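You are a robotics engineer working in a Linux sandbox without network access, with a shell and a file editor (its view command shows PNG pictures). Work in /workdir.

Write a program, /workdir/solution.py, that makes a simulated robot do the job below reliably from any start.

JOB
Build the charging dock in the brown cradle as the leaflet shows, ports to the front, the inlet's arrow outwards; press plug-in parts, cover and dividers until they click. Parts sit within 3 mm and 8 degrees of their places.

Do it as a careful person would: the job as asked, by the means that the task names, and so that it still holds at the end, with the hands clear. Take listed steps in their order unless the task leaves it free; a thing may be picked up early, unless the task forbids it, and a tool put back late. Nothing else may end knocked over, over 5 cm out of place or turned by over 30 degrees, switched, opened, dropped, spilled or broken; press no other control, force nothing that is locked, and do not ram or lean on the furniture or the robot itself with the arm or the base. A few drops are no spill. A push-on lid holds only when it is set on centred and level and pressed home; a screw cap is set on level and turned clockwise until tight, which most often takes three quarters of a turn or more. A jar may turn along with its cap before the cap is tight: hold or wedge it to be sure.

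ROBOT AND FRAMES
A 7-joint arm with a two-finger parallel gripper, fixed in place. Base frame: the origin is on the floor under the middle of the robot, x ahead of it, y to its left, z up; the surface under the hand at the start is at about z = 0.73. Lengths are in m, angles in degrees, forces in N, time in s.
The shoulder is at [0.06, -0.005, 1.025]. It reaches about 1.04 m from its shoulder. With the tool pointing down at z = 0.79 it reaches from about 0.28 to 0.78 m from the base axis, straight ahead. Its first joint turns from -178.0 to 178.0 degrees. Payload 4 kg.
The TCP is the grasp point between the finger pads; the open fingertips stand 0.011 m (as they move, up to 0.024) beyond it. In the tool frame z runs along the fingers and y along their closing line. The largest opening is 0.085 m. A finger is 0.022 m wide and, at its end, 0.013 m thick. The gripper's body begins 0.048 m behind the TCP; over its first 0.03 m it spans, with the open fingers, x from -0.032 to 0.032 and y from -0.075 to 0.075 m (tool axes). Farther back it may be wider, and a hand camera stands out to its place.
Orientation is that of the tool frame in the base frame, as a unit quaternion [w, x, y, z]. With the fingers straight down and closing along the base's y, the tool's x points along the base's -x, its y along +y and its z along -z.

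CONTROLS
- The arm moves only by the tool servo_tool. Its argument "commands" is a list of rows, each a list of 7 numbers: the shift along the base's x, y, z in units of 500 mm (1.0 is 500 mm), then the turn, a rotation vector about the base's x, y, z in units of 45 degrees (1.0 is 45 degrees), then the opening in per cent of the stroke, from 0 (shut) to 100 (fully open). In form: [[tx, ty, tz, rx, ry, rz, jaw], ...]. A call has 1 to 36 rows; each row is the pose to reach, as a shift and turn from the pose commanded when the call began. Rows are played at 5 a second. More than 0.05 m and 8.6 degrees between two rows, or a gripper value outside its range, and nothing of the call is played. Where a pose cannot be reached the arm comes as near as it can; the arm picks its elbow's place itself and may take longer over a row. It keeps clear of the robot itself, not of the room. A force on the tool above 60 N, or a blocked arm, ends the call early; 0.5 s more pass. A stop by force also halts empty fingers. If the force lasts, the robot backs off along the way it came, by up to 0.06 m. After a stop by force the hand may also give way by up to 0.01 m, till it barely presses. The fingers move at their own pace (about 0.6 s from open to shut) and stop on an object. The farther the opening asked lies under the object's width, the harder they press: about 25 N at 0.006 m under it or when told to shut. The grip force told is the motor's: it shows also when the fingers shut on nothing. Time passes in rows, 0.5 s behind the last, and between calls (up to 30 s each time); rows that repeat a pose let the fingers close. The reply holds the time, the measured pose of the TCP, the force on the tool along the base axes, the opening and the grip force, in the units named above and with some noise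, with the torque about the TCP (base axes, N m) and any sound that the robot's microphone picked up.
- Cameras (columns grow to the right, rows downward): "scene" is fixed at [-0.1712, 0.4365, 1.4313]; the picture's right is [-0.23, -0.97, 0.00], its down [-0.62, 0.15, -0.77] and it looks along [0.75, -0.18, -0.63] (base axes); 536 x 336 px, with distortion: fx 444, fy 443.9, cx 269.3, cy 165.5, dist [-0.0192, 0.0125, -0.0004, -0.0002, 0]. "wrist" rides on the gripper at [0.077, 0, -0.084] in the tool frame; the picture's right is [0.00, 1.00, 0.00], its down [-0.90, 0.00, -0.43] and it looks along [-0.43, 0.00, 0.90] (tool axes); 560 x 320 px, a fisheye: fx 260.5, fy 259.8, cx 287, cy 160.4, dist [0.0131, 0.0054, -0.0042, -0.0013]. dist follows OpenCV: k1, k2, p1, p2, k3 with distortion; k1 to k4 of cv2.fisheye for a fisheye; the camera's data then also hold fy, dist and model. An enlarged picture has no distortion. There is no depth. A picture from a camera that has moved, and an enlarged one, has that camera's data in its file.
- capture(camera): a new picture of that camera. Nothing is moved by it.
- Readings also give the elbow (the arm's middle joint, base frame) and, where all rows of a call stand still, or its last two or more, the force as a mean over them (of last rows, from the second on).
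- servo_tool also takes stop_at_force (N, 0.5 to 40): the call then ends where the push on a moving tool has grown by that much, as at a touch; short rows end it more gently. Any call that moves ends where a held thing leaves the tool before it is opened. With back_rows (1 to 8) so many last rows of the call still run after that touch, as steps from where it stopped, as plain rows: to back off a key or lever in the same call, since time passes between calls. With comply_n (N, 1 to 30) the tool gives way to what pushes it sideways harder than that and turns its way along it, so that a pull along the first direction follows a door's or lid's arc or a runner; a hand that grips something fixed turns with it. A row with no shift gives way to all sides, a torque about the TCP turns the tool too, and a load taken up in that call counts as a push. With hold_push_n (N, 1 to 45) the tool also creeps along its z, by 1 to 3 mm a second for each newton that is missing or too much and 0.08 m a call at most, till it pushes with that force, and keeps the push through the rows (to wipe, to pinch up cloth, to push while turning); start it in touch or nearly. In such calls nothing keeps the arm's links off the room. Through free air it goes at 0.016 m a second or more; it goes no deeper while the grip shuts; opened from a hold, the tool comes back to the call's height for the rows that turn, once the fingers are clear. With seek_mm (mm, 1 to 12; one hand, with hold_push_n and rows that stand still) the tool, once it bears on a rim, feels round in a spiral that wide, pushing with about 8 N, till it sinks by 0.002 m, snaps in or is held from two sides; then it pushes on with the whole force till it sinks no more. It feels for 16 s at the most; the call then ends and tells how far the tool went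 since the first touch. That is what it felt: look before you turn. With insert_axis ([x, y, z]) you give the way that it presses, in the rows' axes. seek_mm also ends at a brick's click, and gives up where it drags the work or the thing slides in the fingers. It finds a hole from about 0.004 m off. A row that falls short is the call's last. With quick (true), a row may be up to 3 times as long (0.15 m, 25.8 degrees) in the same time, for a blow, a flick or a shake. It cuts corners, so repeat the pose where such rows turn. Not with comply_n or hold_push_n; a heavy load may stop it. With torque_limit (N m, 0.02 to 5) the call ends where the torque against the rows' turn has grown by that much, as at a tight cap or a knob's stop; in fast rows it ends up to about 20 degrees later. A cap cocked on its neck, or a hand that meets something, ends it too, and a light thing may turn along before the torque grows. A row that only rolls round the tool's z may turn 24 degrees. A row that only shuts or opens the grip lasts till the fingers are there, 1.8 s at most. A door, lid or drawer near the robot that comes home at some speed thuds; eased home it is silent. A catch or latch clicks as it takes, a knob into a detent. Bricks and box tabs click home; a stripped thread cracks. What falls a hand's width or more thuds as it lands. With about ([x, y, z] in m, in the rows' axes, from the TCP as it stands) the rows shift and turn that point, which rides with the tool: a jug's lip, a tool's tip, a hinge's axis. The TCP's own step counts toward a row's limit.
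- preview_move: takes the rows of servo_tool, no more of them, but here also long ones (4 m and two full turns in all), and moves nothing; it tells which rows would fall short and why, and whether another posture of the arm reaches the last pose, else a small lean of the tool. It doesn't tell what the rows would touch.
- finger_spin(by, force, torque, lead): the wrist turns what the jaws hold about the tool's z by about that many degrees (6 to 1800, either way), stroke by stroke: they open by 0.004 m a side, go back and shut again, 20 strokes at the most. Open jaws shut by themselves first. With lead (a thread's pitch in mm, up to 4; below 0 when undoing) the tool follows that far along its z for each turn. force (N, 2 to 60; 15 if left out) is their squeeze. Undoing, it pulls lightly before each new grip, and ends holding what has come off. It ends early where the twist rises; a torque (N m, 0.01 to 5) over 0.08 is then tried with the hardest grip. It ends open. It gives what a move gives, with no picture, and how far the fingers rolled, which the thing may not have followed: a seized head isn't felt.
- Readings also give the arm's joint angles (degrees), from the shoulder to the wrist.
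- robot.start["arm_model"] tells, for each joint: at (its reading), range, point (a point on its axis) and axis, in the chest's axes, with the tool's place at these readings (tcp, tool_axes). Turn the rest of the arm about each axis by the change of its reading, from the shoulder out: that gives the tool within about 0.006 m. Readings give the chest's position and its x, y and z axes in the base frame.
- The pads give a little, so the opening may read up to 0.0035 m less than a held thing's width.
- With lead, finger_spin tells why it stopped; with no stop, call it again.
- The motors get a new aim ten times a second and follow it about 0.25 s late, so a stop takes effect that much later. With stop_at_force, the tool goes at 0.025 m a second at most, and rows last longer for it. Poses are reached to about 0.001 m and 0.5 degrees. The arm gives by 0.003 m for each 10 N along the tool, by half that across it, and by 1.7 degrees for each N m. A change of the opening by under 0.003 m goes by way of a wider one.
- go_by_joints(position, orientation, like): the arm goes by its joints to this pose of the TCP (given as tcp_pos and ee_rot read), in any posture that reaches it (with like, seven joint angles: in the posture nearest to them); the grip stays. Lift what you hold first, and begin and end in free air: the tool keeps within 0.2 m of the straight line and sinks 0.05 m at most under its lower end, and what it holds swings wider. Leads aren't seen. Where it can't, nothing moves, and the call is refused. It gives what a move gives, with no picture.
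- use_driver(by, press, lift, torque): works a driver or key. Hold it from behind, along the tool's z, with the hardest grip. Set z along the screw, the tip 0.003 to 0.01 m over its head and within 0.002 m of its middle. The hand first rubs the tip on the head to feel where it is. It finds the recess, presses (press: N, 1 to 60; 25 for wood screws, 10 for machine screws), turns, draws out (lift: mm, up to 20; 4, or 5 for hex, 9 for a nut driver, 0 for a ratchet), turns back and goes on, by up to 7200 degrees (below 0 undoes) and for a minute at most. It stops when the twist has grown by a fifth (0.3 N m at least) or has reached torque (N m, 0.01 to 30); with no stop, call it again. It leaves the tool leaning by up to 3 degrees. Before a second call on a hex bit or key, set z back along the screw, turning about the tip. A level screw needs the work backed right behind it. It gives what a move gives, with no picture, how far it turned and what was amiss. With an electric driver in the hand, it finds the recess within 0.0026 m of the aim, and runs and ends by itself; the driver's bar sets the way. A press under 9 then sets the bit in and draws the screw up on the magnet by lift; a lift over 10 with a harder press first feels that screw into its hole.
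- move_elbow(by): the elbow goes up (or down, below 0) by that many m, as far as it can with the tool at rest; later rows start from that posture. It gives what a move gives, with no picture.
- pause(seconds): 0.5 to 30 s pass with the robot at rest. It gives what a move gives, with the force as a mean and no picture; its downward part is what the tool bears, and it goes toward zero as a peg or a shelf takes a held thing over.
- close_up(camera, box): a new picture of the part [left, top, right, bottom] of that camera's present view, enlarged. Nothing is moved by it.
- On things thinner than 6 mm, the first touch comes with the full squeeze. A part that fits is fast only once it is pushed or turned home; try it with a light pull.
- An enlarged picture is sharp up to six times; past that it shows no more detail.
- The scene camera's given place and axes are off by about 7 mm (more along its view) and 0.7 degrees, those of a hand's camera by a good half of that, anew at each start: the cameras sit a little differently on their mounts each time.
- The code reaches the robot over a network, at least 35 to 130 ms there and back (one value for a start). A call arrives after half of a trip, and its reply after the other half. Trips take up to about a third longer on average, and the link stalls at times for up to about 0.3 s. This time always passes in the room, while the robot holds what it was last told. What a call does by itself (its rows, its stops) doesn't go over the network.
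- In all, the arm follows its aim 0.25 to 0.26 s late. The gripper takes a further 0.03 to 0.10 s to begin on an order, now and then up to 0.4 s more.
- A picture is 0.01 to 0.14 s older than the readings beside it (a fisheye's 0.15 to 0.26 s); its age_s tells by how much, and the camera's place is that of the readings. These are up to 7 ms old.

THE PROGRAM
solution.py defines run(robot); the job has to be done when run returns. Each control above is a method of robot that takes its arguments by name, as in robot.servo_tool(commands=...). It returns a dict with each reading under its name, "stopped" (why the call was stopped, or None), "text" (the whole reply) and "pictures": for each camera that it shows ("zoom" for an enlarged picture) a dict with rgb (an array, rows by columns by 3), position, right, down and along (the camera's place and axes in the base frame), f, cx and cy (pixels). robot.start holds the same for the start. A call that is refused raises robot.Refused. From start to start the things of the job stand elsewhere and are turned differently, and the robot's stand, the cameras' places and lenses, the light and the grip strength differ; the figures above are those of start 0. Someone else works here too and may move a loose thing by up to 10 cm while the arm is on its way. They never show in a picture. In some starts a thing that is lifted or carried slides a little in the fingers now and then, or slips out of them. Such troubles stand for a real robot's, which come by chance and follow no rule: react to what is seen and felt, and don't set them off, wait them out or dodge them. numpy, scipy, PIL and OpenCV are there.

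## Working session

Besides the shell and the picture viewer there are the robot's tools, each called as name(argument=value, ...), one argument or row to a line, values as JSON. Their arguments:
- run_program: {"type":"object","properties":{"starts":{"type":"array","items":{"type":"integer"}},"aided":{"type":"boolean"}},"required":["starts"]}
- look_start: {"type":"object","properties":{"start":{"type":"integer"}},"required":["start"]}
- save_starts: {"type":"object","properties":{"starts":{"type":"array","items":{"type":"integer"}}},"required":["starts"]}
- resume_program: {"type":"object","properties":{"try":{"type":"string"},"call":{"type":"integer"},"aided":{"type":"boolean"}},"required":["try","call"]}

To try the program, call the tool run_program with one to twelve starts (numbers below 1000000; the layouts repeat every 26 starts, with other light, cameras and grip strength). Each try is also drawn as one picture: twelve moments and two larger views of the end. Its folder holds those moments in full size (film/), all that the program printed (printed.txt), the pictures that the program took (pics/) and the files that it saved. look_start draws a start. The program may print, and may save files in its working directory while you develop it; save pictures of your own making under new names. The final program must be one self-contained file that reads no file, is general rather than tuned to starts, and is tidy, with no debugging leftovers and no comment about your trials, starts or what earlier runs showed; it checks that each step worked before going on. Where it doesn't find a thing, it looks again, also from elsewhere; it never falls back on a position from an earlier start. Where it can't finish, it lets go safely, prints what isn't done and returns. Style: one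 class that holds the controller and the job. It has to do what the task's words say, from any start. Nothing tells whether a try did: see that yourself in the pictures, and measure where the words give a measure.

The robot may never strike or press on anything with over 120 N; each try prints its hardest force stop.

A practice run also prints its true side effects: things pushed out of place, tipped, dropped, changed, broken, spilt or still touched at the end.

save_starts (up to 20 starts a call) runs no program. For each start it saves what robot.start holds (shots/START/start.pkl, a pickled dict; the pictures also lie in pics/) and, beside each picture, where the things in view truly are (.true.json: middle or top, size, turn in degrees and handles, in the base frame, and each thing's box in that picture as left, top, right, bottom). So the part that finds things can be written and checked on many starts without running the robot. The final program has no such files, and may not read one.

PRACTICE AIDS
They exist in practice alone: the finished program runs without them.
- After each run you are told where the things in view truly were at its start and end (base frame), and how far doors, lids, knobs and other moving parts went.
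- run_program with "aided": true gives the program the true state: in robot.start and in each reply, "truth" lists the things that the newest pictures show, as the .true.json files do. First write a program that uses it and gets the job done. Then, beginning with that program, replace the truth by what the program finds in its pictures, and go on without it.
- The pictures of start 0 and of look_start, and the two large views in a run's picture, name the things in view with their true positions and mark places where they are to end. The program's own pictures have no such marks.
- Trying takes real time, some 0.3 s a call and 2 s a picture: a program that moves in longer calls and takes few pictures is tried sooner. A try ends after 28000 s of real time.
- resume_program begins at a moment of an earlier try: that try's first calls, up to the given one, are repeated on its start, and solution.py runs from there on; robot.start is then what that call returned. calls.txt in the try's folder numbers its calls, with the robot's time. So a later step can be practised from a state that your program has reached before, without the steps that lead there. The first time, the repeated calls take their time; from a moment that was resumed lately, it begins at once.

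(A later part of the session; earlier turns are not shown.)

run_program(
  starts=[200,305,410,541,647,732,837,945,1054,1160,1265,1374],
)

```text
start 200: the program ran to its end; ended at 1778 s after 959 calls; force stops 0; side effects: none; picture: runs/036_start200/film.png
truly, at the start (base frame, m): dock case middle [0.151, 0.631, 0.738], turned 4.0 degrees; main board middle [0.682, 0.521, 0.739], turned -104.0 degrees; mains inlet middle [0.051, 0.564, 0.743], turned 163.0 degrees; insulating wall middle [0.171, 0.541, 0.751], turned -1.0 degrees; small fan middle [0.269, 0.637, 0.745], turned -170.0 degrees; fuse carrier middle [0.376, 0.428, 0.742], turned -83.0 degrees; heat sink middle [0.356, 0.638, 0.751], turned 95.0 degrees; heat sink middle [0.238, 0.413, 0.743], turned 121.0 degrees; blue port module middle [0.447, 0.422, 0.737], turned 9.0 degrees; orange port module middle [0.626, 0.65, 0.743], turned 167.0 degrees; blue port module middle [0.066, 0.485, 0.737], turned 97.0 degrees; blue port module middle [0.188, 0.416, 0.737], turned -55.0 degrees; orange port module middle [0.391, 0.624, 0.751], turned -161.0 degrees; dock cover middle [0.546, 0.497, 0.748], turned 115.0 degrees; teal divider middle [0.265, 0.538, 0.765], turned -1.0 degrees; teal divider middle [0.312, 0.537, 0.765], turned -1.0 degrees
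truly, at the end (base frame, m): dock case middle [0.389, 0.634, 0.746], turned 0.0 degrees; dock cover middle [0.389, 0.634, 0.767], turned 0.0 degrees; teal divider middle [0.367, 0.635, 0.807], turned 0.0 degrees; teal divider middle [0.411, 0.634, 0.807], turned 0.0 degrees; teal divider middle [0.323, 0.635, 0.807], turned 0.0 degrees; teal divider middle [0.455, 0.634, 0.807], turned 0.0 degrees; dock leaflet middle [0.39, 0.794, 0.863], turned 0.0 degrees; beige kit tray middle [0.265, 0.514, 0.737], turned -1.0 degrees; wide usb plug middle [0.751, 0.611, 0.735], turned 0.0 degrees; white lead middle [0.773, 0.532, 0.733]; orange charger middle [0.772, 0.701, 0.74], turned 0.0 degrees; narrow usb plug middle [0.793, 0.61, 0.735], turned 0.0 degrees
The dock is built.

start 305: the program ran to its end; ended at 1603 s after 868 calls; force stops 0; side effects: none; picture: runs/036_start305/film.png
truly, at the start (base frame, m): dock case middle [0.456, 0.517, 0.738], turned -47.0 degrees; main board middle [0.84, 0.179, 0.739], turned -150.0 degrees; mains inlet middle [0.314, 0.493, 0.743], turned -154.0 degrees; insulating wall middle [0.403, 0.423, 0.751], turned -45.0 degrees; small fan middle [0.463, 0.194, 0.745], turned 11.0 degrees; fuse carrier middle [0.253, 0.424, 0.742], turned -153.0 degrees; heat sink middle [0.277, 0.457, 0.743], turned -18.0 degrees; heat sink middle [0.456, 0.597, 0.743], turned -35.0 degrees; blue port module middle [0.685, 0.227, 0.738], turned -171.0 degrees; orange port module middle [0.411, 0.241, 0.743], turned -55.0 degrees; blue port module middle [0.595, 0.288, 0.738], turned 45.0 degrees; blue port module middle [0.611, 0.222, 0.738], turned 46.0 degrees; orange port module middle [0.622, 0.356, 0.745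], turned -59.0 degrees; dock cover middle [0.682, 0.069, 0.748], turned 101.0 degrees; teal divider middle [0.47, 0.356, 0.765], turned -45.0 degrees; teal divider middle [0.503, 0.323, 0.765], turned -45.0 degrees
truly, at the end (base frame, m): dock case middle [0.619, 0.35, 0.746], turned -45.0 degrees; dock cover middle [0.619, 0.35, 0.767], turned -45.0 degrees; teal divider middle [0.572, 0.396, 0.807], turned -45.0 degrees; teal divider middle [0.666, 0.303, 0.807], turned -45.0 degrees; teal divider middle [0.635, 0.334, 0.807], turned -44.0 degrees; teal divider middle [0.604, 0.365, 0.807], turned -45.0 degrees; dock leaflet middle [0.731, 0.462, 0.863], turned -45.0 degrees; beige kit tray middle [0.452, 0.339, 0.737], turned -45.0 degrees; wide usb plug middle [0.857, 0.078, 0.735], turned -45.0 degrees; orange charger middle [0.936, 0.126, 0.74], turned -45.0 degrees; white lead middle [0.816, 0.007, 0.733]
The dock is built.

start 410: the program ran to its end; ended at 1983 s after 1019 calls; force stops 0; side effects: none; picture: runs/036_start410/film.png
truly, at the start (base frame, m): dock case middle [0.383, 0.598, 0.738], turned -50.0 degrees; main board middle [0.705, 0.258, 0.739], turned -18.0 degrees; mains inlet middle [0.487, 0.708, 0.743], turned -142.0 degrees; insulating wall middle [0.332, 0.493, 0.751], turned -45.0 degrees; small fan middle [0.224, 0.559, 0.745], turned -9.0 degrees; fuse carrier middle [0.232, 0.442, 0.742], turned -67.0 degrees; heat sink middle [0.214, 0.504, 0.743], turned -73.0 degrees; heat sink middle [0.571, 0.38, 0.751], turned 124.0 degrees; blue port module middle [0.538, 0.401, 0.751], turned -134.0 degrees; orange port module middle [0.492, 0.196, 0.743], turned 46.0 degrees; blue port module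 middle [0.283, 0.594, 0.738], turned 88.0 degrees; blue port module middle [0.274, 0.409, 0.737], turned 20.0 degrees; orange port module middle [0.632, 0.316, 0.739], turned 63.0 degrees; dock cover middle [0.616, 0.185, 0.748], turned -47.0 degrees; teal divider middle [0.399, 0.427, 0.765], turned -45.0 degrees; teal divider middle [0.432, 0.394, 0.765], turned -45.0 degrees
truly, at the end (base frame, m): dock case middle [0.548, 0.421, 0.746], turned -45.0 degrees; dock cover middle [0.548, 0.421, 0.767], turned -45.0 degrees; teal divider middle [0.533, 0.436, 0.807], turned -45.0 degrees; teal divider middle [0.502, 0.467, 0.807], turned -45.0 degrees; teal divider middle [0.595, 0.374, 0.807], turned -45.0 degrees; teal divider middle [0.564, 0.405, 0.807], turned -45.0 degrees; dock leaflet middle [0.661, 0.533, 0.863], turned -45.0 degrees; beige kit tray middle [0.382, 0.41, 0.737], turned -45.0 degrees; wide usb plug middle [0.787, 0.149, 0.735], turned -45.0 degrees; orange charger middle [0.865, 0.197, 0.74], turned -45.0 degrees; white lead middle [0.746, 0.077, 0.733]
The dock is built.

start 541: the program ran to its end; ended at 1515 s after 901 calls; force stops 0; side effects: none; picture: runs/036_start541/film.png
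truly, at the start (base frame, m): dock case middle [0.11, 0.686, 0.738], turned 107.0 degrees; main board middle [0.588, 0.652, 0.739], turned -177.0 degrees; mains inlet middle [0.217, 0.604, 0.743], turned 97.0 degrees; insulating wall middle [0.186, 0.534, 0.751], turned 0.0 degrees; small fan middle [0.227, 0.654, 0.745], turned 9.0 degrees; fuse carrier middle [0.381, 0.63, 0.75], turned 12.0 degrees; heat sink middle [0.274, 0.443, 0.743], turned -106.0 degrees; heat sink middle [0.316, 0.422, 0.743], turned 116.0 degrees; blue port module middle [0.453, 0.636, 0.746], turned 153.0 degrees; orange port module middle [0.176, 0.427, 0.743], turned 27.0 degrees; blue port module middle [0.314, 0.625, 0.746], turned -90.0 degrees; blue port module middle [0.4, 0.438, 0.738], turned -140.0 degrees; orange port module middle [0.457, 0.437, 0.743], turned 77.0 degrees; dock cover middle [0.58, 0.519, 0.748], turned 36.0 degrees; teal divider middle [0.28, 0.534, 0.765], turned 0.0 degrees; teal divider middle [0.327, 0.534, 0.765], turned 0.0 degrees
truly, at the end (base frame, m): dock case middle [0.39, 0.635, 0.746], turned 0.0 degrees; dock cover middle [0.39, 0.635, 0.767], turned 0.0 degrees; teal divider middle [0.324, 0.635, 0.807], turned 0.0 degrees; teal divider middle [0.368, 0.635, 0.807], turned 0.0 degrees; teal divider middle [0.456, 0.635, 0.807], turned 0.0 degrees; teal divider middle [0.412, 0.635, 0.807], turned 0.0 degrees; dock leaflet middle [0.39, 0.794, 0.863], turned 0.0 degrees; beige kit tray middle [0.279, 0.51, 0.737], turned 0.0 degrees; wide usb plug middle [0.751, 0.612, 0.735], turned 0.0 degrees
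The dock is built, but a part has not clicked home.

start 647: the program ran to its end; ended at 1635 s after 837 calls; force stops 0; side effects: none; picture: runs/036_start647/film.png
truly, at the start (base frame, m): dock case middle [0.239, 0.73, 0.738], turned -43.0 degrees; main board middle [0.54, 0.376, 0.739], turned 66.0 degrees; mains inlet middle [0.158, 0.668, 0.753], turned -45.0 degrees; insulating wall middle [0.191, 0.635, 0.751], turned -45.0 degrees; small fan middle [0.395, 0.602, 0.753], turned -152.0 degrees; fuse carrier middle [0.23, 0.607, 0.751], turned 23.0 degrees; heat sink middle [0.135, 0.754, 0.743], turned 73.0 degrees; heat sink middle [0.118, 0.544, 0.743], turned -111.0 degrees; blue port module middle [0.352, 0.538, 0.743], turned 106.0 degrees; orange port module middle [0.067, 0.658, 0.743], turned 42.0 degrees; blue port module middle [0.237, 0.411, 0.738], turned -107.0 degrees; blue port module middle [0.097, 0.703, 0.738], turned 131.0 degrees; orange port module middle [0.177, 0.509, 0.743], turned 141.0 degrees; dock cover middle [0.417, 0.309, 0.748], turned 144.0 degrees; teal divider middle [0.258, 0.568, 0.765], turned -45.0 degrees; teal divider middle [0.291, 0.535, 0.765], turned -45.0 degrees
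truly, at the end (base frame, m): dock case middle [0.407, 0.562, 0.746], turned -45.0 degrees; dock cover middle [0.407, 0.562, 0.767], turned -45.0 degrees; teal divider middle [0.391, 0.578, 0.807], turned -45.0 degrees; teal divider middle [0.36, 0.609, 0.807], turned -45.0 degrees; teal divider middle [0.422, 0.546, 0.807], turned -45.0 degrees; teal divider middle [0.453, 0.515, 0.807], turned -45.0 degrees; dock leaflet middle [0.519, 0.674, 0.863], turned -45.0 degrees; beige kit tray middle [0.24, 0.551, 0.737], turned -45.0 degrees; wide usb plug middle [0.645, 0.29, 0.735], turned -45.0 degrees
The dock is built.

start 732: the program ran to its end; ended at 1262 s after 742 calls; force stops 0; side effects: none; picture: runs/036_start732/film.png
truly, at the start (base frame, m): dock case middle [0.374, 0.588, 0.738], turned -49.0 degrees; main board middle [0.78, 0.258, 0.739], turned 72.0 degrees; mains inlet middle [0.442, 0.681, 0.743], turned -129.0 degrees; insulating wall middle [0.332, 0.493, 0.751], turned -45.0 degrees; small fan middle [0.3, 0.385, 0.745], turned -136.0 degrees; fuse carrier middle [0.247, 0.435, 0.742], turned -38.0 degrees; heat sink middle [0.19, 0.477, 0.743], turned 78.0 degrees; heat sink middle [0.226, 0.561, 0.743], turned -97.0 degrees; blue port module middle [0.587, 0.391, 0.746], turned 127.0 degrees; orange port module middle [0.35, 0.346, 0.743], turned -103.0 degrees; blue port module middle [0.496, 0.446, 0.751], turned 26.0 degrees; blue port module middle [0.478, 0.239, 0.739], turned -121.0 degrees; orange port module middle [0.503, 0.181, 0.743], turned -115.0 degrees; dock cover middle [0.628, 0.193, 0.748], turned 161.0 degrees; teal divider middle [0.399, 0.427, 0.765], turned -45.0 degrees; teal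 divider middle [0.432, 0.394, 0.765], turned -45.0 degrees
truly, at the end (base frame, m): dock case middle [0.547, 0.421, 0.746], turned -45.0 degrees; dock cover middle [0.547, 0.421, 0.767], turned -45.0 degrees; teal divider middle [0.563, 0.405, 0.807], turned -45.0 degrees; teal divider middle [0.532, 0.436, 0.807], turned -45.0 degrees; teal divider middle [0.594, 0.374, 0.807], turned -44.0 degrees; teal divider middle [0.501, 0.467, 0.807], turned -45.0 degrees; dock leaflet middle [0.66, 0.533, 0.863], turned -45.0 degrees; beige kit tray middle [0.382, 0.41, 0.737], turned -45.0 degrees; wide usb plug middle [0.787, 0.149, 0.735], turned -45.0 degrees; orange charger middle [0.865, 0.197, 0.74], turned -45.0 degrees; white lead middle [0.746, 0.077, 0.733]
The dock is built.

start 837: the program ran to its end; ended at 1734 s after 869 calls; force stops 0; side effects: none; picture: runs/036_start837/film.png
truly, at the start (base frame, m): dock case middle [0.31, 0.588, 0.738], turned -43.0 degrees; main board middle [0.609, 0.209, 0.739], turned -54.0 degrees; mains inlet middle [0.291, 0.531, 0.743], turned -135.0 degrees; insulating wall middle [0.262, 0.494, 0.751], turned -45.0 degrees; small fan middle [0.507, 0.247, 0.745], turned 111.0 degrees; fuse carrier middle [0.163, 0.426, 0.742], turned -69.0 degrees; heat sink middle [0.207, 0.383, 0.743], turned -131.0 degrees; heat sink middle [0.338, 0.641, 0.743], turned 35.0 degrees; blue port module middle [0.409, 0.464, 0.746], turned -177.0 degrees; orange port module middle [0.249, 0.355, 0.743], turned 20.0 degrees; blue port module middle [0.309, 0.301, 0.738], turned 98.0 degrees; blue port module middle [0.361, 0.261, 0.738], turned 78.0 degrees; orange port module middle [0.622, 0.316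, 0.743], turned 125.0 degrees; dock cover middle [0.474, 0.163, 0.748], turned 130.0 degrees; teal divider middle [0.328, 0.427, 0.765], turned -45.0 degrees; teal divider middle [0.361, 0.394, 0.765], turned -45.0 degrees
truly, at the end (base frame, m): dock case middle [0.477, 0.42, 0.746], turned -45.0 degrees; dock cover middle [0.477, 0.42, 0.767], turned -45.0 degrees; teal divider middle [0.431, 0.466, 0.807], turned -45.0 degrees; teal divider middle [0.493, 0.404, 0.807], turned -45.0 degrees; teal divider middle [0.462, 0.435, 0.807], turned -45.0 degrees; teal divider middle [0.524, 0.373, 0.807], turned -45.0 degrees; dock leaflet middle [0.59, 0.533, 0.863], turned -45.0 degrees; beige kit tray middle [0.313, 0.408, 0.737], turned -45.0 degrees; wide usb plug middle [0.716, 0.149, 0.735], turned -45.0 degrees
The dock is built.

start 945: the program ran to its end; ended at 1360 s after 763 calls; force stops 0; side effects: none; picture: runs/036_start945/film.png
truly, at the start (base frame, m): dock case middle [0.448, 0.518, 0.738], turned -46.0 degrees; main board middle [0.815, 0.107, 0.739], turned -136.0 degrees; mains inlet middle [0.383, 0.442, 0.753], turned -45.0 degrees; insulating wall middle [0.416, 0.409, 0.751], turned -45.0 degrees; small fan middle [0.6, 0.355, 0.753], turned 9.0 degrees; fuse carrier middle [0.49, 0.563, 0.742], turned -87.0 degrees; heat sink middle [0.421, 0.247, 0.743], turned -16.0 degrees; heat sink middle [0.34, 0.507, 0.743], turned -58.0 degrees; blue port module middle [0.689, 0.213, 0.737], turned -87.0 degrees; orange port module middle [0.641, 0.329, 0.751], turned -142.0 degrees; blue port module middle [0.67, 0.295, 0.745], turned -77.0 degrees; blue port module middle [0.259, 0.451, 0.737], turned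 -81.0 degrees; orange port module middle [0.756, 0.19, 0.743], turned -167.0 degrees; dock cover middle [0.684, 0.066, 0.748], turned -53.0 degrees; teal divider middle [0.483, 0.343, 0.765], turned -45.0 degrees; teal divider middle [0.517, 0.31, 0.765], turned -45.0 degrees
truly, at the end (base frame, m): dock case middle [0.619, 0.349, 0.746], turned -45.0 degrees; dock cover middle [0.619, 0.349, 0.767], turned -45.0 degrees; teal divider middle [0.603, 0.365, 0.807], turned -45.0 degrees; teal divider middle [0.572, 0.396, 0.807], turned -45.0 degrees; teal divider middle [0.634, 0.334, 0.807], turned -45.0 degrees; teal divider middle [0.665, 0.303, 0.807], turned -45.0 degrees; dock leaflet middle [0.731, 0.462, 0.863], turned -45.0 degrees; beige kit tray middle [0.466, 0.326, 0.737], turned -45.0 degrees; wide usb plug middle [0.857, 0.078, 0.735], turned -45.0 degrees; orange charger middle [0.936, 0.126, 0.74], turned -45.0 degrees; white lead middle [0.816, 0.007, 0.733]
The dock is built.

start 1054: the program ran to its end; ended at 1450 s after 803 calls; force stops 0; side effects: none; picture: runs/036_start1054/film.png
truly, at the start (base frame, m): dock case middle [0.394, 0.517, 0.738], turned -44.0 degrees; main board middle [0.677, 0.178, 0.739], turned 158.0 degrees; mains inlet middle [0.223, 0.526, 0.743], turned 33.0 degrees; insulating wall middle [0.332, 0.423, 0.751], turned -45.0 degrees; small fan middle [0.279, 0.526, 0.745], turned 126.0 degrees; fuse carrier middle [0.283, 0.321, 0.735], turned -43.0 degrees; heat sink middle [0.183, 0.428, 0.743], turned 48.0 degrees; heat sink middle [0.514, 0.381, 0.751], turned 126.0 degrees; blue port module middle [0.512, 0.129, 0.737], turned 68.0 degrees; orange port module middle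 [0.486, 0.647, 0.743], turned 0.0 degrees; blue port module middle [0.423, 0.183, 0.737], turned 19.0 degrees; blue port module middle [0.359, 0.461, 0.739], turned -48.0 degrees; orange port module middle [0.678, -0.003, 0.743], turned -119.0 degrees; dock cover middle [0.612, 0.111, 0.748], turned -45.0 degrees; teal divider middle [0.399, 0.356, 0.765], turned -45.0 degrees; teal divider middle [0.432, 0.323, 0.765], turned -45.0 degrees
truly, at the end (base frame, m): dock case middle [0.548, 0.349, 0.746], turned -45.0 degrees; dock cover middle [0.548, 0.349, 0.767], turned -45.0 degrees; teal divider middle [0.533, 0.365, 0.807], turned -45.0 degrees; teal divider middle [0.564, 0.334, 0.807], turned -45.0 degrees; teal divider middle [0.595, 0.302, 0.807], turned -45.0 degrees; teal divider middle [0.502, 0.396, 0.807], turned -45.0 degrees; dock leaflet middle [0.66, 0.462, 0.863], turned -45.0 degrees; beige kit tray middle [0.382, 0.338, 0.737], turned -45.0 degrees; wide usb plug middle [0.787, 0.078, 0.735], turned -45.0 degrees; orange charger middle [0.865, 0.126, 0.74], turned -45.0 degrees; white lead middle [0.746, 0.007, 0.733]
The dock is built.

start 1160: the program ran to its end; ended at 1401 s after 785 calls; force stops 0; side effects: none; picture: runs/036_start1160/film.png
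truly, at the start (base frame, m): dock case middle [0.516, 0.363, 0.738], turned 141.0 degrees; main board middle [0.89, 0.057, 0.739], turned 44.0 degrees; mains inlet middle [0.552, 0.444, 0.743], turned 92.0 degrees; insulating wall middle [0.474, 0.281, 0.751], turned -45.0 degrees; small fan middle [0.382, 0.391, 0.745], turned -69.0 degrees; fuse carrier middle [0.406, 0.198, 0.742], turned 120.0 degrees; heat sink middle [0.405, 0.358, 0.743], turned -163.0 degrees; heat sink middle [0.54, 0.049, 0.743], turned 40.0 degrees; blue port module middle [0.669, 0.248, 0.746], turned -163.0 degrees; orange port module middle [0.446, 0.168, 0.743], turned 5.0 degrees; blue port module middle [0.761, 0.057, 0.738], turned 173.0 degrees; blue port module middle [0.35, 0.318, 0.737], turned -162.0 degrees; orange port module middle [0.595, 0.016, 0.743], turned 125.0 degrees; dock cover middle [0.726, -0.047, 0.748], turned 146.0 degrees; teal divider middle [0.54, 0.215, 0.765], turned -45.0 degrees; teal divider middle [0.574, 0.182, 0.765], turned -45.0 degrees
truly, at the end (base frame, m): dock case middle [0.689, 0.208, 0.746], turned -45.0 degrees; dock cover middle [0.689, 0.208, 0.767], turned -45.0 degrees; teal divider middle [0.674, 0.224, 0.807], turned -45.0 degrees; teal divider middle [0.705, 0.192, 0.807], turned -45.0 degrees; teal divider middle [0.736, 0.161, 0.807], turned -45.0 degrees; teal divider middle [0.643, 0.255, 0.807], turned -45.0 degrees; dock leaflet middle [0.799, 0.324, 0.863], turned -46.0 degrees; beige kit tray middle [0.523, 0.198, 0.737], turned -45.0 degrees; wide usb plug middle [0.928, -0.063, 0.735], turned -45.0 degrees; orange charger middle [1.006, -0.015, 0.74], turned -45.0 degrees; white lead middle [0.887, -0.135,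 0.733]
The dock is built.

start 1265: the program ran to its end; ended at 526 s after 248 calls; force stops 0; side effects: none; picture: runs/036_start1265/film.png
truly, at the start (base frame, m): dock case middle [0.692, 0.245, 0.738], turned -84.0 degrees; main board middle [0.698, -0.195, 0.739], turned -102.0 degrees; mains inlet middle [0.81, 0.289, 0.743], turned 23.0 degrees; insulating wall middle [0.588, 0.204, 0.751], turned -89.0 degrees; small fan middle [0.612, -0.119, 0.745], turned -122.0 degrees; fuse carrier middle [0.492, 0.332, 0.742], turned -47.0 degrees; heat sink middle [0.482, 0.143, 0.743], turned 111.0 degrees; heat sink middle [0.587, 0.328, 0.743], turned 106.0 degrees; blue port module middle [0.467, 0.252, 0.738], turned -103.0 degrees; orange port module middle [0.467, 0.011, 0.743], turned 148.0 degrees; blue port module middle [0.484, -0.145, 0.737], turned 167.0 degrees; blue port module middle [0.542, 0.324, 0.737], turned 103.0 degrees; orange port module middle [0.631, -0.163, 0.743], turned 173.0 degrees; dock cover middle [0.538, -0.19, 0.748], turned -91.0 degrees; teal divider middle [0.59, 0.11, 0.765], turned -89.0 degrees; teal divider middle [0.591, 0.063, 0.765], turned -89.0 degrees
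truly, at the end (base frame, m): dock case middle [0.685, 0.009, 0.746], turned -90.0 degrees; main board middle [0.685, 0.004, 0.754], turned -90.0 degrees; mains inlet middle [0.871, 0.269, 0.743], turned 25.0 degrees; insulating wall middle [0.686, 0.076, 0.759], turned -90.0 degrees; small fan middle [0.686, -0.075, 0.757], turned -90.0 degrees; fuse carrier middle [0.492, 0.332, 0.742], turned -47.0 degrees; heat sink middle [0.482, 0.143, 0.743], turned 111.0 degrees; heat sink middle [0.587, 0.328, 0.743], turned 106.0 degrees; blue port module middle [0.467, 0.252, 0.738], turned -103.0 degrees; orange port module middle [0.467, 0.011, 0.743], turned 148.0 degrees; blue port module middle [0.484, -0.145, 0.737], turned 167.0 degrees; blue port module middle [0.542, 0.324, 0.737], turned 103.0 degrees; orange port module middle [0.631, -0.163, 0.743], turned 173.0 degrees; dock cover middle [0.538, -0.19, 0.748], turned -91.0 degrees; teal divider middle [0.59, 0.11, 0.765], turned -89.0 degrees; teal divider middle [0.591, 0.063, 0.765], turned -89.0 degrees
Not fitted: inlet, sink, sink, fuse, blue, orange, blue, blue, orange, cover, divider, divider, divider, divider

start 1374: the program ran to its end; ended at 2281 s after 1149 calls; force stops 0; side effects: none; picture: runs/036_start1374/film.png
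truly, at the start (base frame, m): dock case middle [0.237, 0.724, 0.738], turned -40.0 degrees; main board middle [0.541, 0.368, 0.739], turned -59.0 degrees; mains inlet middle [0.158, 0.668, 0.753], turned -45.0 degrees; insulating wall middle [0.191, 0.635, 0.751], turned -45.0 degrees; small fan middle [0.125, 0.573, 0.745], turned -136.0 degrees; fuse carrier middle [0.323, 0.849, 0.742], turned 99.0 degrees; heat sink middle [0.116, 0.723, 0.743], turned 163.0 degrees; heat sink middle [0.07, 0.647, 0.743], turned -87.0 degrees; blue port module middle [0.423, 0.449, 0.737], turned -168.0 degrees; orange port module middle [0.259, 0.423, 0.738], turned 136.0 degrees; blue port module middle [0.36, 0.53, 0.741], turned 137.0 degrees; blue port module middle [0.408, 0.571, 0.746], turned -150.0 degrees; orange port module middle [0.45, 0.515, 0.751], turned -91.0 degrees; dock cover middle [0.443, 0.325, 0.748], turned -50.0 degrees; teal divider middle [0.258, 0.568, 0.765], turned -45.0 degrees; teal divider middle [0.291, 0.535, 0.765], turned -45.0 degrees
truly, at the end (base frame, m): dock case middle [0.407, 0.563, 0.746], turned -45.0 degrees; dock cover middle [0.407, 0.563, 0.767], turned -45.0 degrees; teal divider middle [0.36, 0.61, 0.807], turned -45.0 degrees; teal divider middle [0.453, 0.516, 0.807], turned 135.0 degrees; teal divider middle [0.391, 0.579, 0.807], turned -45.0 degrees; teal divider middle [0.422, 0.547, 0.807], turned -45.0 degrees; dock leaflet middle [0.511, 0.682, 0.863], turned -44.0 degrees; beige kit tray middle [0.241, 0.552, 0.737], turned -45.0 degrees; wide usb plug middle [0.645, 0.29, 0.735], turned -45.0 degrees
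The dock is built.
```

```bash
cd /workdir && for r in runs/036_*; do echo "== $r $(tail -1 $r/trace.txt)"; grep -E '!!|CRASH|prise|rake |squeezed|refused|thud|pop|crack' $r/trace.txt | cut -c1-150; echo "snaps $(grep -o snap $r/texts.txt | wc -l) pops $(grep -E 'heard.*pop' $r/texts.txt | wc -l)"; done
```

```text
== runs/036_start1054 1450 end real 2332 cpu 299 MB 231
1450 !! The dock is built.
snaps 13 pops 0
== runs/036_start1160 1401 end real 2192 cpu 259 MB 236
 208 !! Trouble: the arm was stopped on its way: the held thing left the tool; the commanded pose is now the measured one
 209 !! The case has slipped out.
1401 !! The dock is built.
snaps 13 pops 0
== runs/036_start1265  526 end real 1305 cpu 235 MB 261
 356 !! Trouble: the fingers did not close well on the inlet
 404 !! Trouble: there is no clear way for the arm
 409 !! Trouble: there is no clear way for the arm
 425 !! Trouble: there is no clear way for the arm
 440 !! Trouble: there is no clear way for the arm
 452 !! Trouble: there is no clear way for the arm
 464 !! Trouble: there is no clear way for the arm
 474 !! Trouble: there is no clear way for the arm
 482 !! Trouble: there is no clear way for the arm
 491 !! Trouble: there is no clear way for the arm
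 500 !! Trouble: there is no clear way for the arm
 526 !! Not fitted: inlet, sink, sink, fuse, blue, orange, blue, blue, orange, cover, divider, divider, divider, divider
snaps 0 pops 0
== runs/036_start1374 2281 end real 3235 cpu 491 MB 309
 225 !! The orange has slipped out.
 228 !! Trouble: the orange is no longer in the hand
 725 rake fuse [325. 819. 767.] [317. 848. 767.] [ 0.69  0.49 -0.53]
 789 rake fuse [323. 857. 763.] [253. 786. 763.] [ 0.48  0.46 -0.74]
 853 !! The fuse is not where it was; looking round.
1094 !! Trouble: the arm was stopped on its way: the held thing left the tool; the commanded pose is now the measured one
1095 !! The fuse has slipped out.
1969 !! Trouble: the arm was stopped on its way: the held thing left the tool; the commanded pose is now the measured one
1970 !! The divider has slipped out.
2054 !! The divider has slipped out.
2054 !! Trouble: the divider is no longer in the hand
2175 refused [ 29.4  42.   -1.9  83.4 -25.9   9.9 -34.6] [ 45.  37.   0. 121. -23. -78.   1.] [ 609.  376. 1113.]
2258   #1136 servo at False F 1 w 16.4  pop 
2281 !! The dock is built.
snaps 14 pops 1
== runs/036_start200 1778 end real 2598 cpu 265 MB 248
  51 refused [ 61.7  25.5  -3.4 111.   25.3  25.1 134.1] [ 93.  20.  -0. 121.  32.  23. 119.] [ 99. 443. 891.]
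 422 !! Trouble: the wall does not sit in its place
1104 !! The blue has slipped out.
1104 !! Trouble: the blue is no longer in the hand
1107 !! Looking from elsewhere: the arm was stopped on its way: the held thing left the tool; the commanded pose is now the measured one
1489 !! Trouble: the arm was stopped on its way: the held thing left the tool; the commanded pose is now the measured one
1490 !! The divider has slipped out.
1666   #904 go_by at False F 0 w 0.0  thud 
1673 !! Trouble: the arm was stopped on its way: the held thing left the tool; the commanded pose is now the measured one
1674 !! The divider has slipped out.
1778 !! The dock is built.
snaps 13 pops 0
== runs/036_start305 1603 end real 2561 cpu 323 MB 248
 661 !! The blue has slipped out.
 661 !! Trouble: the blue is no longer in the hand
 664 !! Looking from elsewhere: the arm was stopped on its way: the held thing left the tool; the commanded pose is now the measured one
1257 refused [ 32.8  37.5   0.5 100.9  48.3  46.3  62.5] [  77.   66.    0.   57.   47.   99. -139.] [384. 433. 878.]
1603 !! The dock is built.
snaps 13 pops 0
== runs/036_start410 1983 end real 3033 cpu 429 MB 252
 139 !! Trouble: the fingers met something at the sink
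 424 !! The wall has slipped out.
 424 !! Trouble: the wall is no longer in the hand
 427 !! Looking from elsewhere: the arm was stopped on its way: the held thing left the tool; the commanded pose is now the measured one
 574 refused [  77.9   75.5    1.6   49.2   74.2   54.1 -113.3] [ 66.  52.   1.  78.  54.  -9. -65.] [366. 763. 899.]
 584 refused [  51.5   56.   -27.6   77.7  123.    10.1 -116.6] [ 54.  29.   0. 107.  35. -72. -16.] [ 313.  636. 1260.]
 593 refused [  17.9   91.9 -117.9  106.7  166.6   35.5  -60. ] [ 52.  57.   0. 114.  30. -52.  -5.] [361. 579. 787.]
 614 !! Trouble: something lies where the inlet was to be put
 626 !! Trouble: the arm was stopped on its way: the held thing left the tool; the commanded pose is now the measured one
 627 !! The inlet has slipped out.
1340 !! The blue is not where it was; looking round.
1843 !! The divider has slipped out.
1843 !! Trouble: the divider is no longer in the hand
1846 !! Looking from elsewhere: the arm was stopped on its way: the held thing left the tool; the commanded pose is now the measured one
1983 !! The dock is built.
snaps 13 pops 0
== runs/036_start541 1515 end real 2227 cpu 199 MB 236
1338   #793 servo at False F 1 w 16.7  pop 
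1360   #807 servo stop8 at False F 1 w 0.1 touch pop 
1369   #812 servo stop8 at False F 1 w 0.1 touch pop 
1413   #837 servo at False F 1 w 4.8  pop 
1427 !! Trouble: the divider did not click
1478   #882 servo stop8 at False F 1 w 0.2 touch pop 
1515 !! The dock is built, but a part has not clicked home.
snaps 15 pops 5
== runs/036_start647 1635 end real 2566 cpu 344 MB 221
 455 !! Trouble: the inlet has moved
 527 !! Trouble: the inlet has moved
 590 !! Trouble: the inlet has moved
1464   #732 servo at False F 1 w 17.0  pop 
1635 !! The dock is built.
snaps 14 pops 1
== runs/036_start732 1262 end real 2039 cpu 232 MB 278
1262 !! The dock is built.
snaps 13 pops 0
== runs/036_start837 1734 end real 2768 cpu 442 MB 317
 401 !! Trouble: the inlet does not sit in its place
 502 !! Trouble: the inlet has moved
1090 !! Trouble: the fingers did not close well on the blue
1286 !! The blue is not where it was; looking round.
1734 !! The dock is built.
snaps 13 pops 0
== runs/036_start945 1360 end real 2081 cpu 233 MB 258
1360 !! The dock is built.
snaps 13 pops 0
```

```bash
cd /workdir && sed -n '/=== step 4/,$p' runs/036_start1265/trace.txt | cut -c1-170; grep -n -E "snap|pop|===|!!|press on" runs/036_start541/trace.txt | cut -c1-140
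```

```text
 314 === step 4 inlet call 188 real 889
 330 inspect inlet 0.83 lead 0.24
 330 plan inlet > case  cost 4.0 w 24.0 margins [6. 6.] tilts 15 15
 347 hover inlet verdict 0.76 change (-0.2 -0.5 -0.3 | -0.2 0.1 -0.3) view 47
 352 gripped inlet width 0.1 for 24.0 off (-0.0 -0.1 0.0 | 0.1 0.2 0.2)
 356 !! Trouble: the fingers did not close well on the inlet
 356 === step 4 inlet call 209 real 933
 371 inspect inlet 0.82 lead -0.00
 377 inspect inlet 0.89 lead 0.11
 377 plan inlet > None rough cost 26.8 w 30.4 margins [1.7 6. ] tilts 30 30
 384 hover inlet verdict 0.81 change (-0.8 0.5 0.4 | -0.0 -0.2 -0.1) view 51
 390 gripped inlet width 30.6 for 30.4 off (-0.9 0.2 -0.0 | 0.2 -0.2 -0.4)
 404 !! Trouble: there is no clear way for the arm
 404 === step 4 inlet call 231 real 1004
 409 !! Trouble: there is no clear way for the arm
 409 === step 4 inlet call 232 real 1046
 425 !! Trouble: there is no clear way for the arm
 425 === step 4 inlet call 233 real 1102
 440 !! Trouble: there is no clear way for the arm
 440 === step 4 inlet call 234 real 1134
 452 !! Trouble: there is no clear way for the arm
 452 === step 4 inlet call 235 real 1174
 464 !! Trouble: there is no clear way for the arm
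 464 === step 4 inlet call 236 real 1200
 474 !! Trouble: there is no clear way for the arm
 474 === step 4 inlet call 237 real 1221
 482 !! Trouble: there is no clear way for the arm
 491 !! Trouble: there is no clear way for the arm
 500 !! Trouble: there is no clear way for the arm
 500   #241 servo stop3 at False F 1 w 30.6 touch 
 526 !! Not fitted: inlet, sink, sink, fuse, blue, orange, blue, blue, orange, cover, divider, divider, divider, divider
 526 end real 1305 cpu 235 MB 261
22:  68 === step 0 case call 42 real 492
56: 301 === step 1 board call 166 real 752
72: 406 === step 2 fan call 220 real 873
83: 456 === step 3 wall call 252 real 929
93: 499 === step 4 inlet call 280 real 976
103: 547 === step 5 sink call 309 real 1039
110: 594   #335 servo stop4 at [-0.1  0.7  0.9] F 1 w 13.8 touch snap 
113: 602 === step 6 sink call 340 real 1132
120: 642   #366 servo stop4 at [0.1 0.1 0.8] F 2 w 14.2 touch snap 
123: 650 === step 7 fuse call 371 real 1204
131: 695   #397 servo stop10 at [ 0.1  1.  -1. ] F 9 w 11.1  snap 
134: 704 === step 8 blue call 403 real 1271
143: 758   #434 servo stop16 at [ 0.   0.2 -0.5] F 13 w 14.1  snap 
146: 766 === step 9 orange call 440 real 1342
154: 809   #466 servo stop10 at [ 0.7  0.4 -0.3] F 9 w 14.1  snap 
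157: 818 === step 10 blue call 472 real 1400
166: 858   #500 servo stop16 at [ 0.7  0.4 -0.2] F 13 w 13.9  snap 
169: 867 === step 11 blue call 506 real 1470
193:1054   #602 servo stop16 at [ 0.4 -0.1 -1.2] F 11 w 14.1  snap 
196:1062 === step 12 orange call 608 real 1708
204:1110   #638 servo stop10 at [0.2 0.1 0.6] F 2 w 14.0 touch snap 
207:1117 === step 13 cover call 643 real 1785
214:1154   #670 servo stop4 at [-1.1 -0.5  0.5] F 2 w 57.9 touch snap 
217:1162 === step 14 divider call 675 real 1838
224:1202   #700 servo stop4 at [-0.1  0.1 -0.8] F 1 w 5.3 touch snap 
227:1210 === step 15 divider call 705 real 1896
234:1249   #731 servo stop4 at [-0.1  0.1  0.1] F 1 w 5.1 touch snap 
237:1256 === step 16 divider call 736 real 1955
244:1293   #761 servo stop4 at [-0.1 -0.1  0.3] F 1 w 5.2 touch snap 
247:1300 === step 17 divider call 766 real 2006
254:1336   #792 servo stop4 at [0.3 0.5 0.2] F 2 w 5.2 touch snap 
256:1338   #793 servo at False F 1 w 16.7  pop 
258:1342 press on divider 2.9 [ 0 15]
260:1356 press on divider 2.0 [ 0 15]
261:1360   #807 servo stop8 at False F 1 w 0.1 touch pop 
262:1365 press on cover inf [0 0]
263:1365 press on divider 2.0 [ 0 15]
264:1369   #812 servo stop8 at False F 1 w 0.1 touch pop 
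265:1373 press on divider 0.5 [0 0]
270:1409   #834 servo at False F 1 w 4.8  snap 
272:1413   #837 servo at False F 1 w 4.8  pop 
277:1427 !! Trouble: the divider did not click
278:1427 === step 17 divider call 847 real 2143
285:1462   #872 servo stop4 at [0.4 0.2 0.7] F 1 w 5.1 touch snap 
288:1469 press on divider 2.8 [ 0 15]
289:1478   #882 servo stop8 at False F 1 w 0.2 touch pop 
290:1482 press on divider 2.0 [ 0 15]
292:1491 press on cover inf [0 0]
293:1491 press on divider 2.0 [ 0 15]
295:1500 press on divider 0.5 [0 0]
297:1515 !! The dock is built, but a part has not clicked home.
```

```bash
cd /workdir && sed -n '247,$p' runs/036_start541/trace.txt | cut -c1-170; awk '/^#79[1-3] /,/^#794 /' runs/036_start541/texts.txt | grep -E "^#|tcp_pos|ft_force|heard|moment|width" | cut -c1-200;  awk '/^#79[7-9] /,/^#818 /' runs/036_start541/texts.txt | grep -E "^#|tcp_pos|ft_force|heard" | cut -c1-200; grep -h heard runs/036_*/texts.txt | sort | uniq -c
```

```text
1300 === step 17 divider call 766 real 2006
1309 inspect divider 0.90 lead -0.00
1309 plan divider > cover  cost 2.3 w 5.0 margins [6. 6.] tilts 17 15
1318 hover divider verdict 0.81 change (-0.6 0.0 -0.0 | 0.0 0.3 -0.2) view 123
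1324 gripped divider width 5.2 for 5.0 off (-0.4 -0.6 -0.7 | -0.1 0.2 -0.0)
1333 refit cover (-0.5 0.1 0.0 | 0.0 -0.0 -0.1) 0.75
1333 slide None view 124
1336   #792 servo stop4 at [0.3 0.5 0.2] F 2 w 5.2 touch snap 
1338 put divider (0.3 0.2 0.2 | -0.2 -0.0 0.1)
1338   #793 servo at False F 1 w 16.7  pop 
1342 after divider (0.1 -0.2 -0.0 | 0.0 0.0 0.1) 0.85 0.91 lead 0.00 view 125
1342 press on divider 2.9 [ 0 15]
1351   #802 servo stop8 at False F 1 w 0.1 touch 
1356 press on divider 2.0 [ 0 15]
1360   #807 servo stop8 at False F 1 w 0.1 touch pop 
1365 press on cover inf [0 0]
1365 press on divider 2.0 [ 0 15]
1369   #812 servo stop8 at False F 1 w 0.1 touch pop 
1373 press on divider 0.5 [0 0]
1378   #817 servo stop8 at False F 1 w 0.1 touch 
1395 inspect divider 0.82 lead 0.00
1395 plan divider > tray  cost 7.0 w 5.0 margins [6. 6.] tilts 15 15
1405 hover divider verdict 0.87 change (0.4 -0.2 0.0 | 0.1 -0.1 -0.1) view 128
1409   #834 servo at False F 1 w 4.8  snap 
1411 gripped divider width 4.8 for 5.0 off (-0.4 0.5 -0.6 | -0.2 0.3 -0.2)
1413   #837 servo at False F 1 w 4.8  pop 
1419 refit tray (-0.1 -0.0 0.0 | 0.0 0.0 0.0) 0.60
1419 slide None view 129
1422   #844 servo stop3 at [ 0.1 -0.2 -0.1] F 1 w 4.8 touch 
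1424 put divider (-0.1 -0.1 -0.0 | 0.2 0.3 0.0)
1427 !! Trouble: the divider did not click
1427 === step 17 divider call 847 real 2143
1437 inspect divider 0.92 lead -0.00
1437 plan divider > cover  cost 2.3 w 5.0 margins [6. 6.] tilts 16 15
1446 hover divider verdict 0.72 change (-0.5 0.6 0.0 | -0.1 0.4 1.2) view 132
1452 gripped divider width 5.1 for 5.0 off (-0.2 -0.1 0.4 | -0.1 -0.3 0.1)
1459 refit cover (0.8 -1.3 0.0 | 0.0 -0.0 0.0) 0.76
1459 slide None view 133
1462   #872 servo stop4 at [0.4 0.2 0.7] F 1 w 5.1 touch snap 
1464 put divider (0.1 0.2 0.7 | 0.0 0.2 0.3)
1469 after divider (-0.1 -0.3 -0.0 | 0.0 0.0 0.7) 0.85 0.91 lead 0.00 view 134
1469 press on divider 2.8 [ 0 15]
1478   #882 servo stop8 at False F 1 w 0.2 touch pop 
1482 press on divider 2.0 [ 0 15]
1486   #887 servo stop8 at False F 1 w 0.2 touch 
1491 press on cover inf [0 0]
1491 press on divider 2.0 [ 0 15]
1495   #892 servo stop8 at False F 1 w 0.2 touch 
1500 press on divider 0.5 [0 0]
1504   #897 servo stop8 at False F 1 w 0.2 touch 
1515 !! The dock is built, but a part has not clicked home.
1515 end real 2227 cpu 199 MB 236
#791 servo_tool {'commands': (6, [0.0, 0.0, -24.0, 0.0, -0.0, 0.0, 0.0]), 'stop_at_force': 4} 
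tcp_pos: [0.4555, 0.6244, 0.8474]
ft_force: [0.5, 0.2, -0.4]
moment: [0.01, 0.02, 0.01]
width: 0.0052
#792 servo_tool {'commands': (11, [0.0, 0.0, -15.3, 0.0, 0.0, 0.0, 0.0]), 'stop_at_force': 4} 
tcp_pos: [0.4552, 0.6249, 0.8377]
ft_force: [0.5, -1.1, 1.0]
moment: [0.06, -0.06, -0.02]
width: 0.0052
heard: snap
#793 servo_tool {'commands': (1, [0.0, 0.0, 0.0, 0.0, 0.0, 0.0, 17.2])} 
tcp_pos: [0.4543, 0.6252, 0.838]
ft_force: [0.1, -0.1, -1.0]
moment: [-0.02, 0.01, 0.01]
width: 0.0167
heard: pop
#794 servo_tool {'commands': (5, [-0.0, -7.2, 27.0, 0.0, 0.0, 0.0, 17.2])} 
#797 close_up {'camera': 'wrist'} 
#798 servo_tool {'commands': (1, [0.0, 0.0, 0.0, 0.0, 0.0, 0.0, 0.0])} 
tcp_pos: [0.4555, 0.6162, 0.8827]
ft_force: [-0.6, -0.3, 0.1]
#799 go_by_joints {'position': [0.4410980170430207, 0.6098041216162355, 0.9224485146887015], 'orientation': [0.030031782238122532, 0.3688010887661906, 0.9258856461707374, 0.07628642864540466], 'like':
tcp_pos: [0.4403, 0.6096, 0.9222]
ft_force: [0.2, 0.8, 0.7]
#800 go_by_joints {'position': [0.4487481264686435, 0.6355551049935372, 0.8970981864491812], 'orientation': [0.13052297953203504, 0.0005373156115260886, 0.9914451384574411, -2.3132641713012323e-05], '
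tcp_pos: [0.4483, 0.6359, 0.8972]
ft_force: [-0.8, 0.6, -0.1]
#801 servo_tool {'commands': (8, [0.0, 0.0, -32.0, 0.1, -0.2, -0.0, 0.0]), 'stop_at_force': 4} 
tcp_pos: [0.4481, 0.6353, 0.8648]
ft_force: [-0.2, 0.7, 0.1]
#802 servo_tool {'commands': (13, [0.0, 0.0, -18.0, -0.0, -0.0, -0.0, 0.0]), 'stop_at_force': 8} 
tcp_pos: [0.4492, 0.6352, 0.8574]
ft_force: [-0.7, 0.9, 0.8]
#803 servo_tool {'commands': (6, [0.0, 0.0, 39.7, -0.0, -0.0, -0.0, 0.0])} 
tcp_pos: [0.4478, 0.6357, 0.8973]
ft_force: [-0.4, 0.3, 0.3]
#804 servo_tool {'commands': (1, [0.0, 0.0, 0.0, 0.0, 0.0, 0.0, 0.0])} 
tcp_pos: [0.4478, 0.6356, 0.897]
ft_force: [0.5, 0.6, -0.6]
#805 go_by_joints {'position': [0.4052415930623269, 0.6355476689186557, 0.8970983772457746], 'orientation': [0.1305223254895753, -0.00013996322733530553, 0.9914453583547417, 6.599944216377939e-05], 'l
tcp_pos: [0.4054, 0.636, 0.8978]
ft_force: [-0.6, 0.7, 0.4]
#806 servo_tool {'commands': (8, [0.0, 0.0, -32.0, -0.2, 0.1, 0.1, 0.0]), 'stop_at_force': 4} 
tcp_pos: [0.405, 0.6352, 0.865]
ft_force: [0.2, -0.4, -0.1]
#807 servo_tool {'commands': (13, [0.0, 0.0, -18.0, 0.0, 0.0, -0.0, 0.0]), 'stop_at_force': 8} 
tcp_pos: [0.4063, 0.6352, 0.8576]
ft_force: [-0.3, -0.5, -0.2]
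heard: pop
#808 servo_tool {'commands': (6, [0.0, 0.0, 39.5, 0.0, 0.0, -0.0, 0.0])} 
tcp_pos: [0.4053, 0.6354, 0.897]
ft_force: [1.0, -0.5, 0.6]
#809 servo_tool {'commands': (1, [0.0, 0.0, 0.0, 0.0, 0.0, 0.0, 0.0])} 
tcp_pos: [0.4054, 0.6354, 0.8965]
ft_force: [-0.1, -0.8, 0.1]
#810 go_by_joints {'position': [0.3613444881305782, 0.6355037513415074, 0.8970986162157517], 'orientation': [0.13052004530720426, -4.4564150211588416e-05, 0.9914456681441037, 5.390114634773693e-05], '
tcp_pos: [0.3614, 0.6353, 0.8971]
ft_force: [-1.3, 0.8, -0.2]
#811 servo_tool {'commands': (8, [0.0, 0.0, -32.0, 0.1, -0.1, 0.1, 0.0]), 'stop_at_force': 4} 
tcp_pos: [0.3621, 0.635, 0.8648]
ft_force: [-0.4, 0.1, -0.2]
#812 servo_tool {'commands': (13, [0.0, 0.0, -18.0, -0.0, -0.0, 0.0, 0.0]), 'stop_at_force': 8} 
tcp_pos: [0.361, 0.6357, 0.8575]
ft_force: [0.0, 0.3, 1.1]
heard: pop
#813 servo_tool {'commands': (6, [0.0, 0.0, 39.6, -0.0, -0.0, 0.0, 0.0])} 
tcp_pos: [0.3608, 0.6348, 0.8976]
ft_force: [0.1, 0.5, 0.0]
#814 servo_tool {'commands': (1, [0.0, 0.0, 0.0, 0.0, 0.0, 0.0, 0.0])} 
tcp_pos: [0.3608, 0.6348, 0.8974]
ft_force: [0.0, -0.5, 1.1]
#815 go_by_joints {'position': [0.3234522974024166, 0.6355823022369026, 0.8979075981110893], 'orientation': [-2.3515275131753384e-06, 0.0008270714997841567, 0.9999996568063308, 4.8315888177357955e-05]
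tcp_pos: [0.3234, 0.6357, 0.8983]
ft_force: [-0.7, 0.2, 0.0]
#816 servo_tool {'commands': (8, [0.0, 0.0, -32.0, -0.2, 0.0, -0.2, 0.0]), 'stop_at_force': 4} 
tcp_pos: [0.3225, 0.6352, 0.8654]
ft_force: [0.0, 0.4, 0.3]
#817 servo_tool {'commands': (13, [0.0, 0.0, -18.0, -0.0, -0.0, 0.0, 0.0]), 'stop_at_force': 8} 
tcp_pos: [0.3229, 0.6358, 0.8576]
ft_force: [-0.5, -0.1, 1.3]
#818 servo_tool {'commands': (7, [0.0, 0.0, 40.3, -0.0, -0.0, 0.0, 0.0])} 
      7 heard: pop
    147 heard: snap
      1 heard: thud
```

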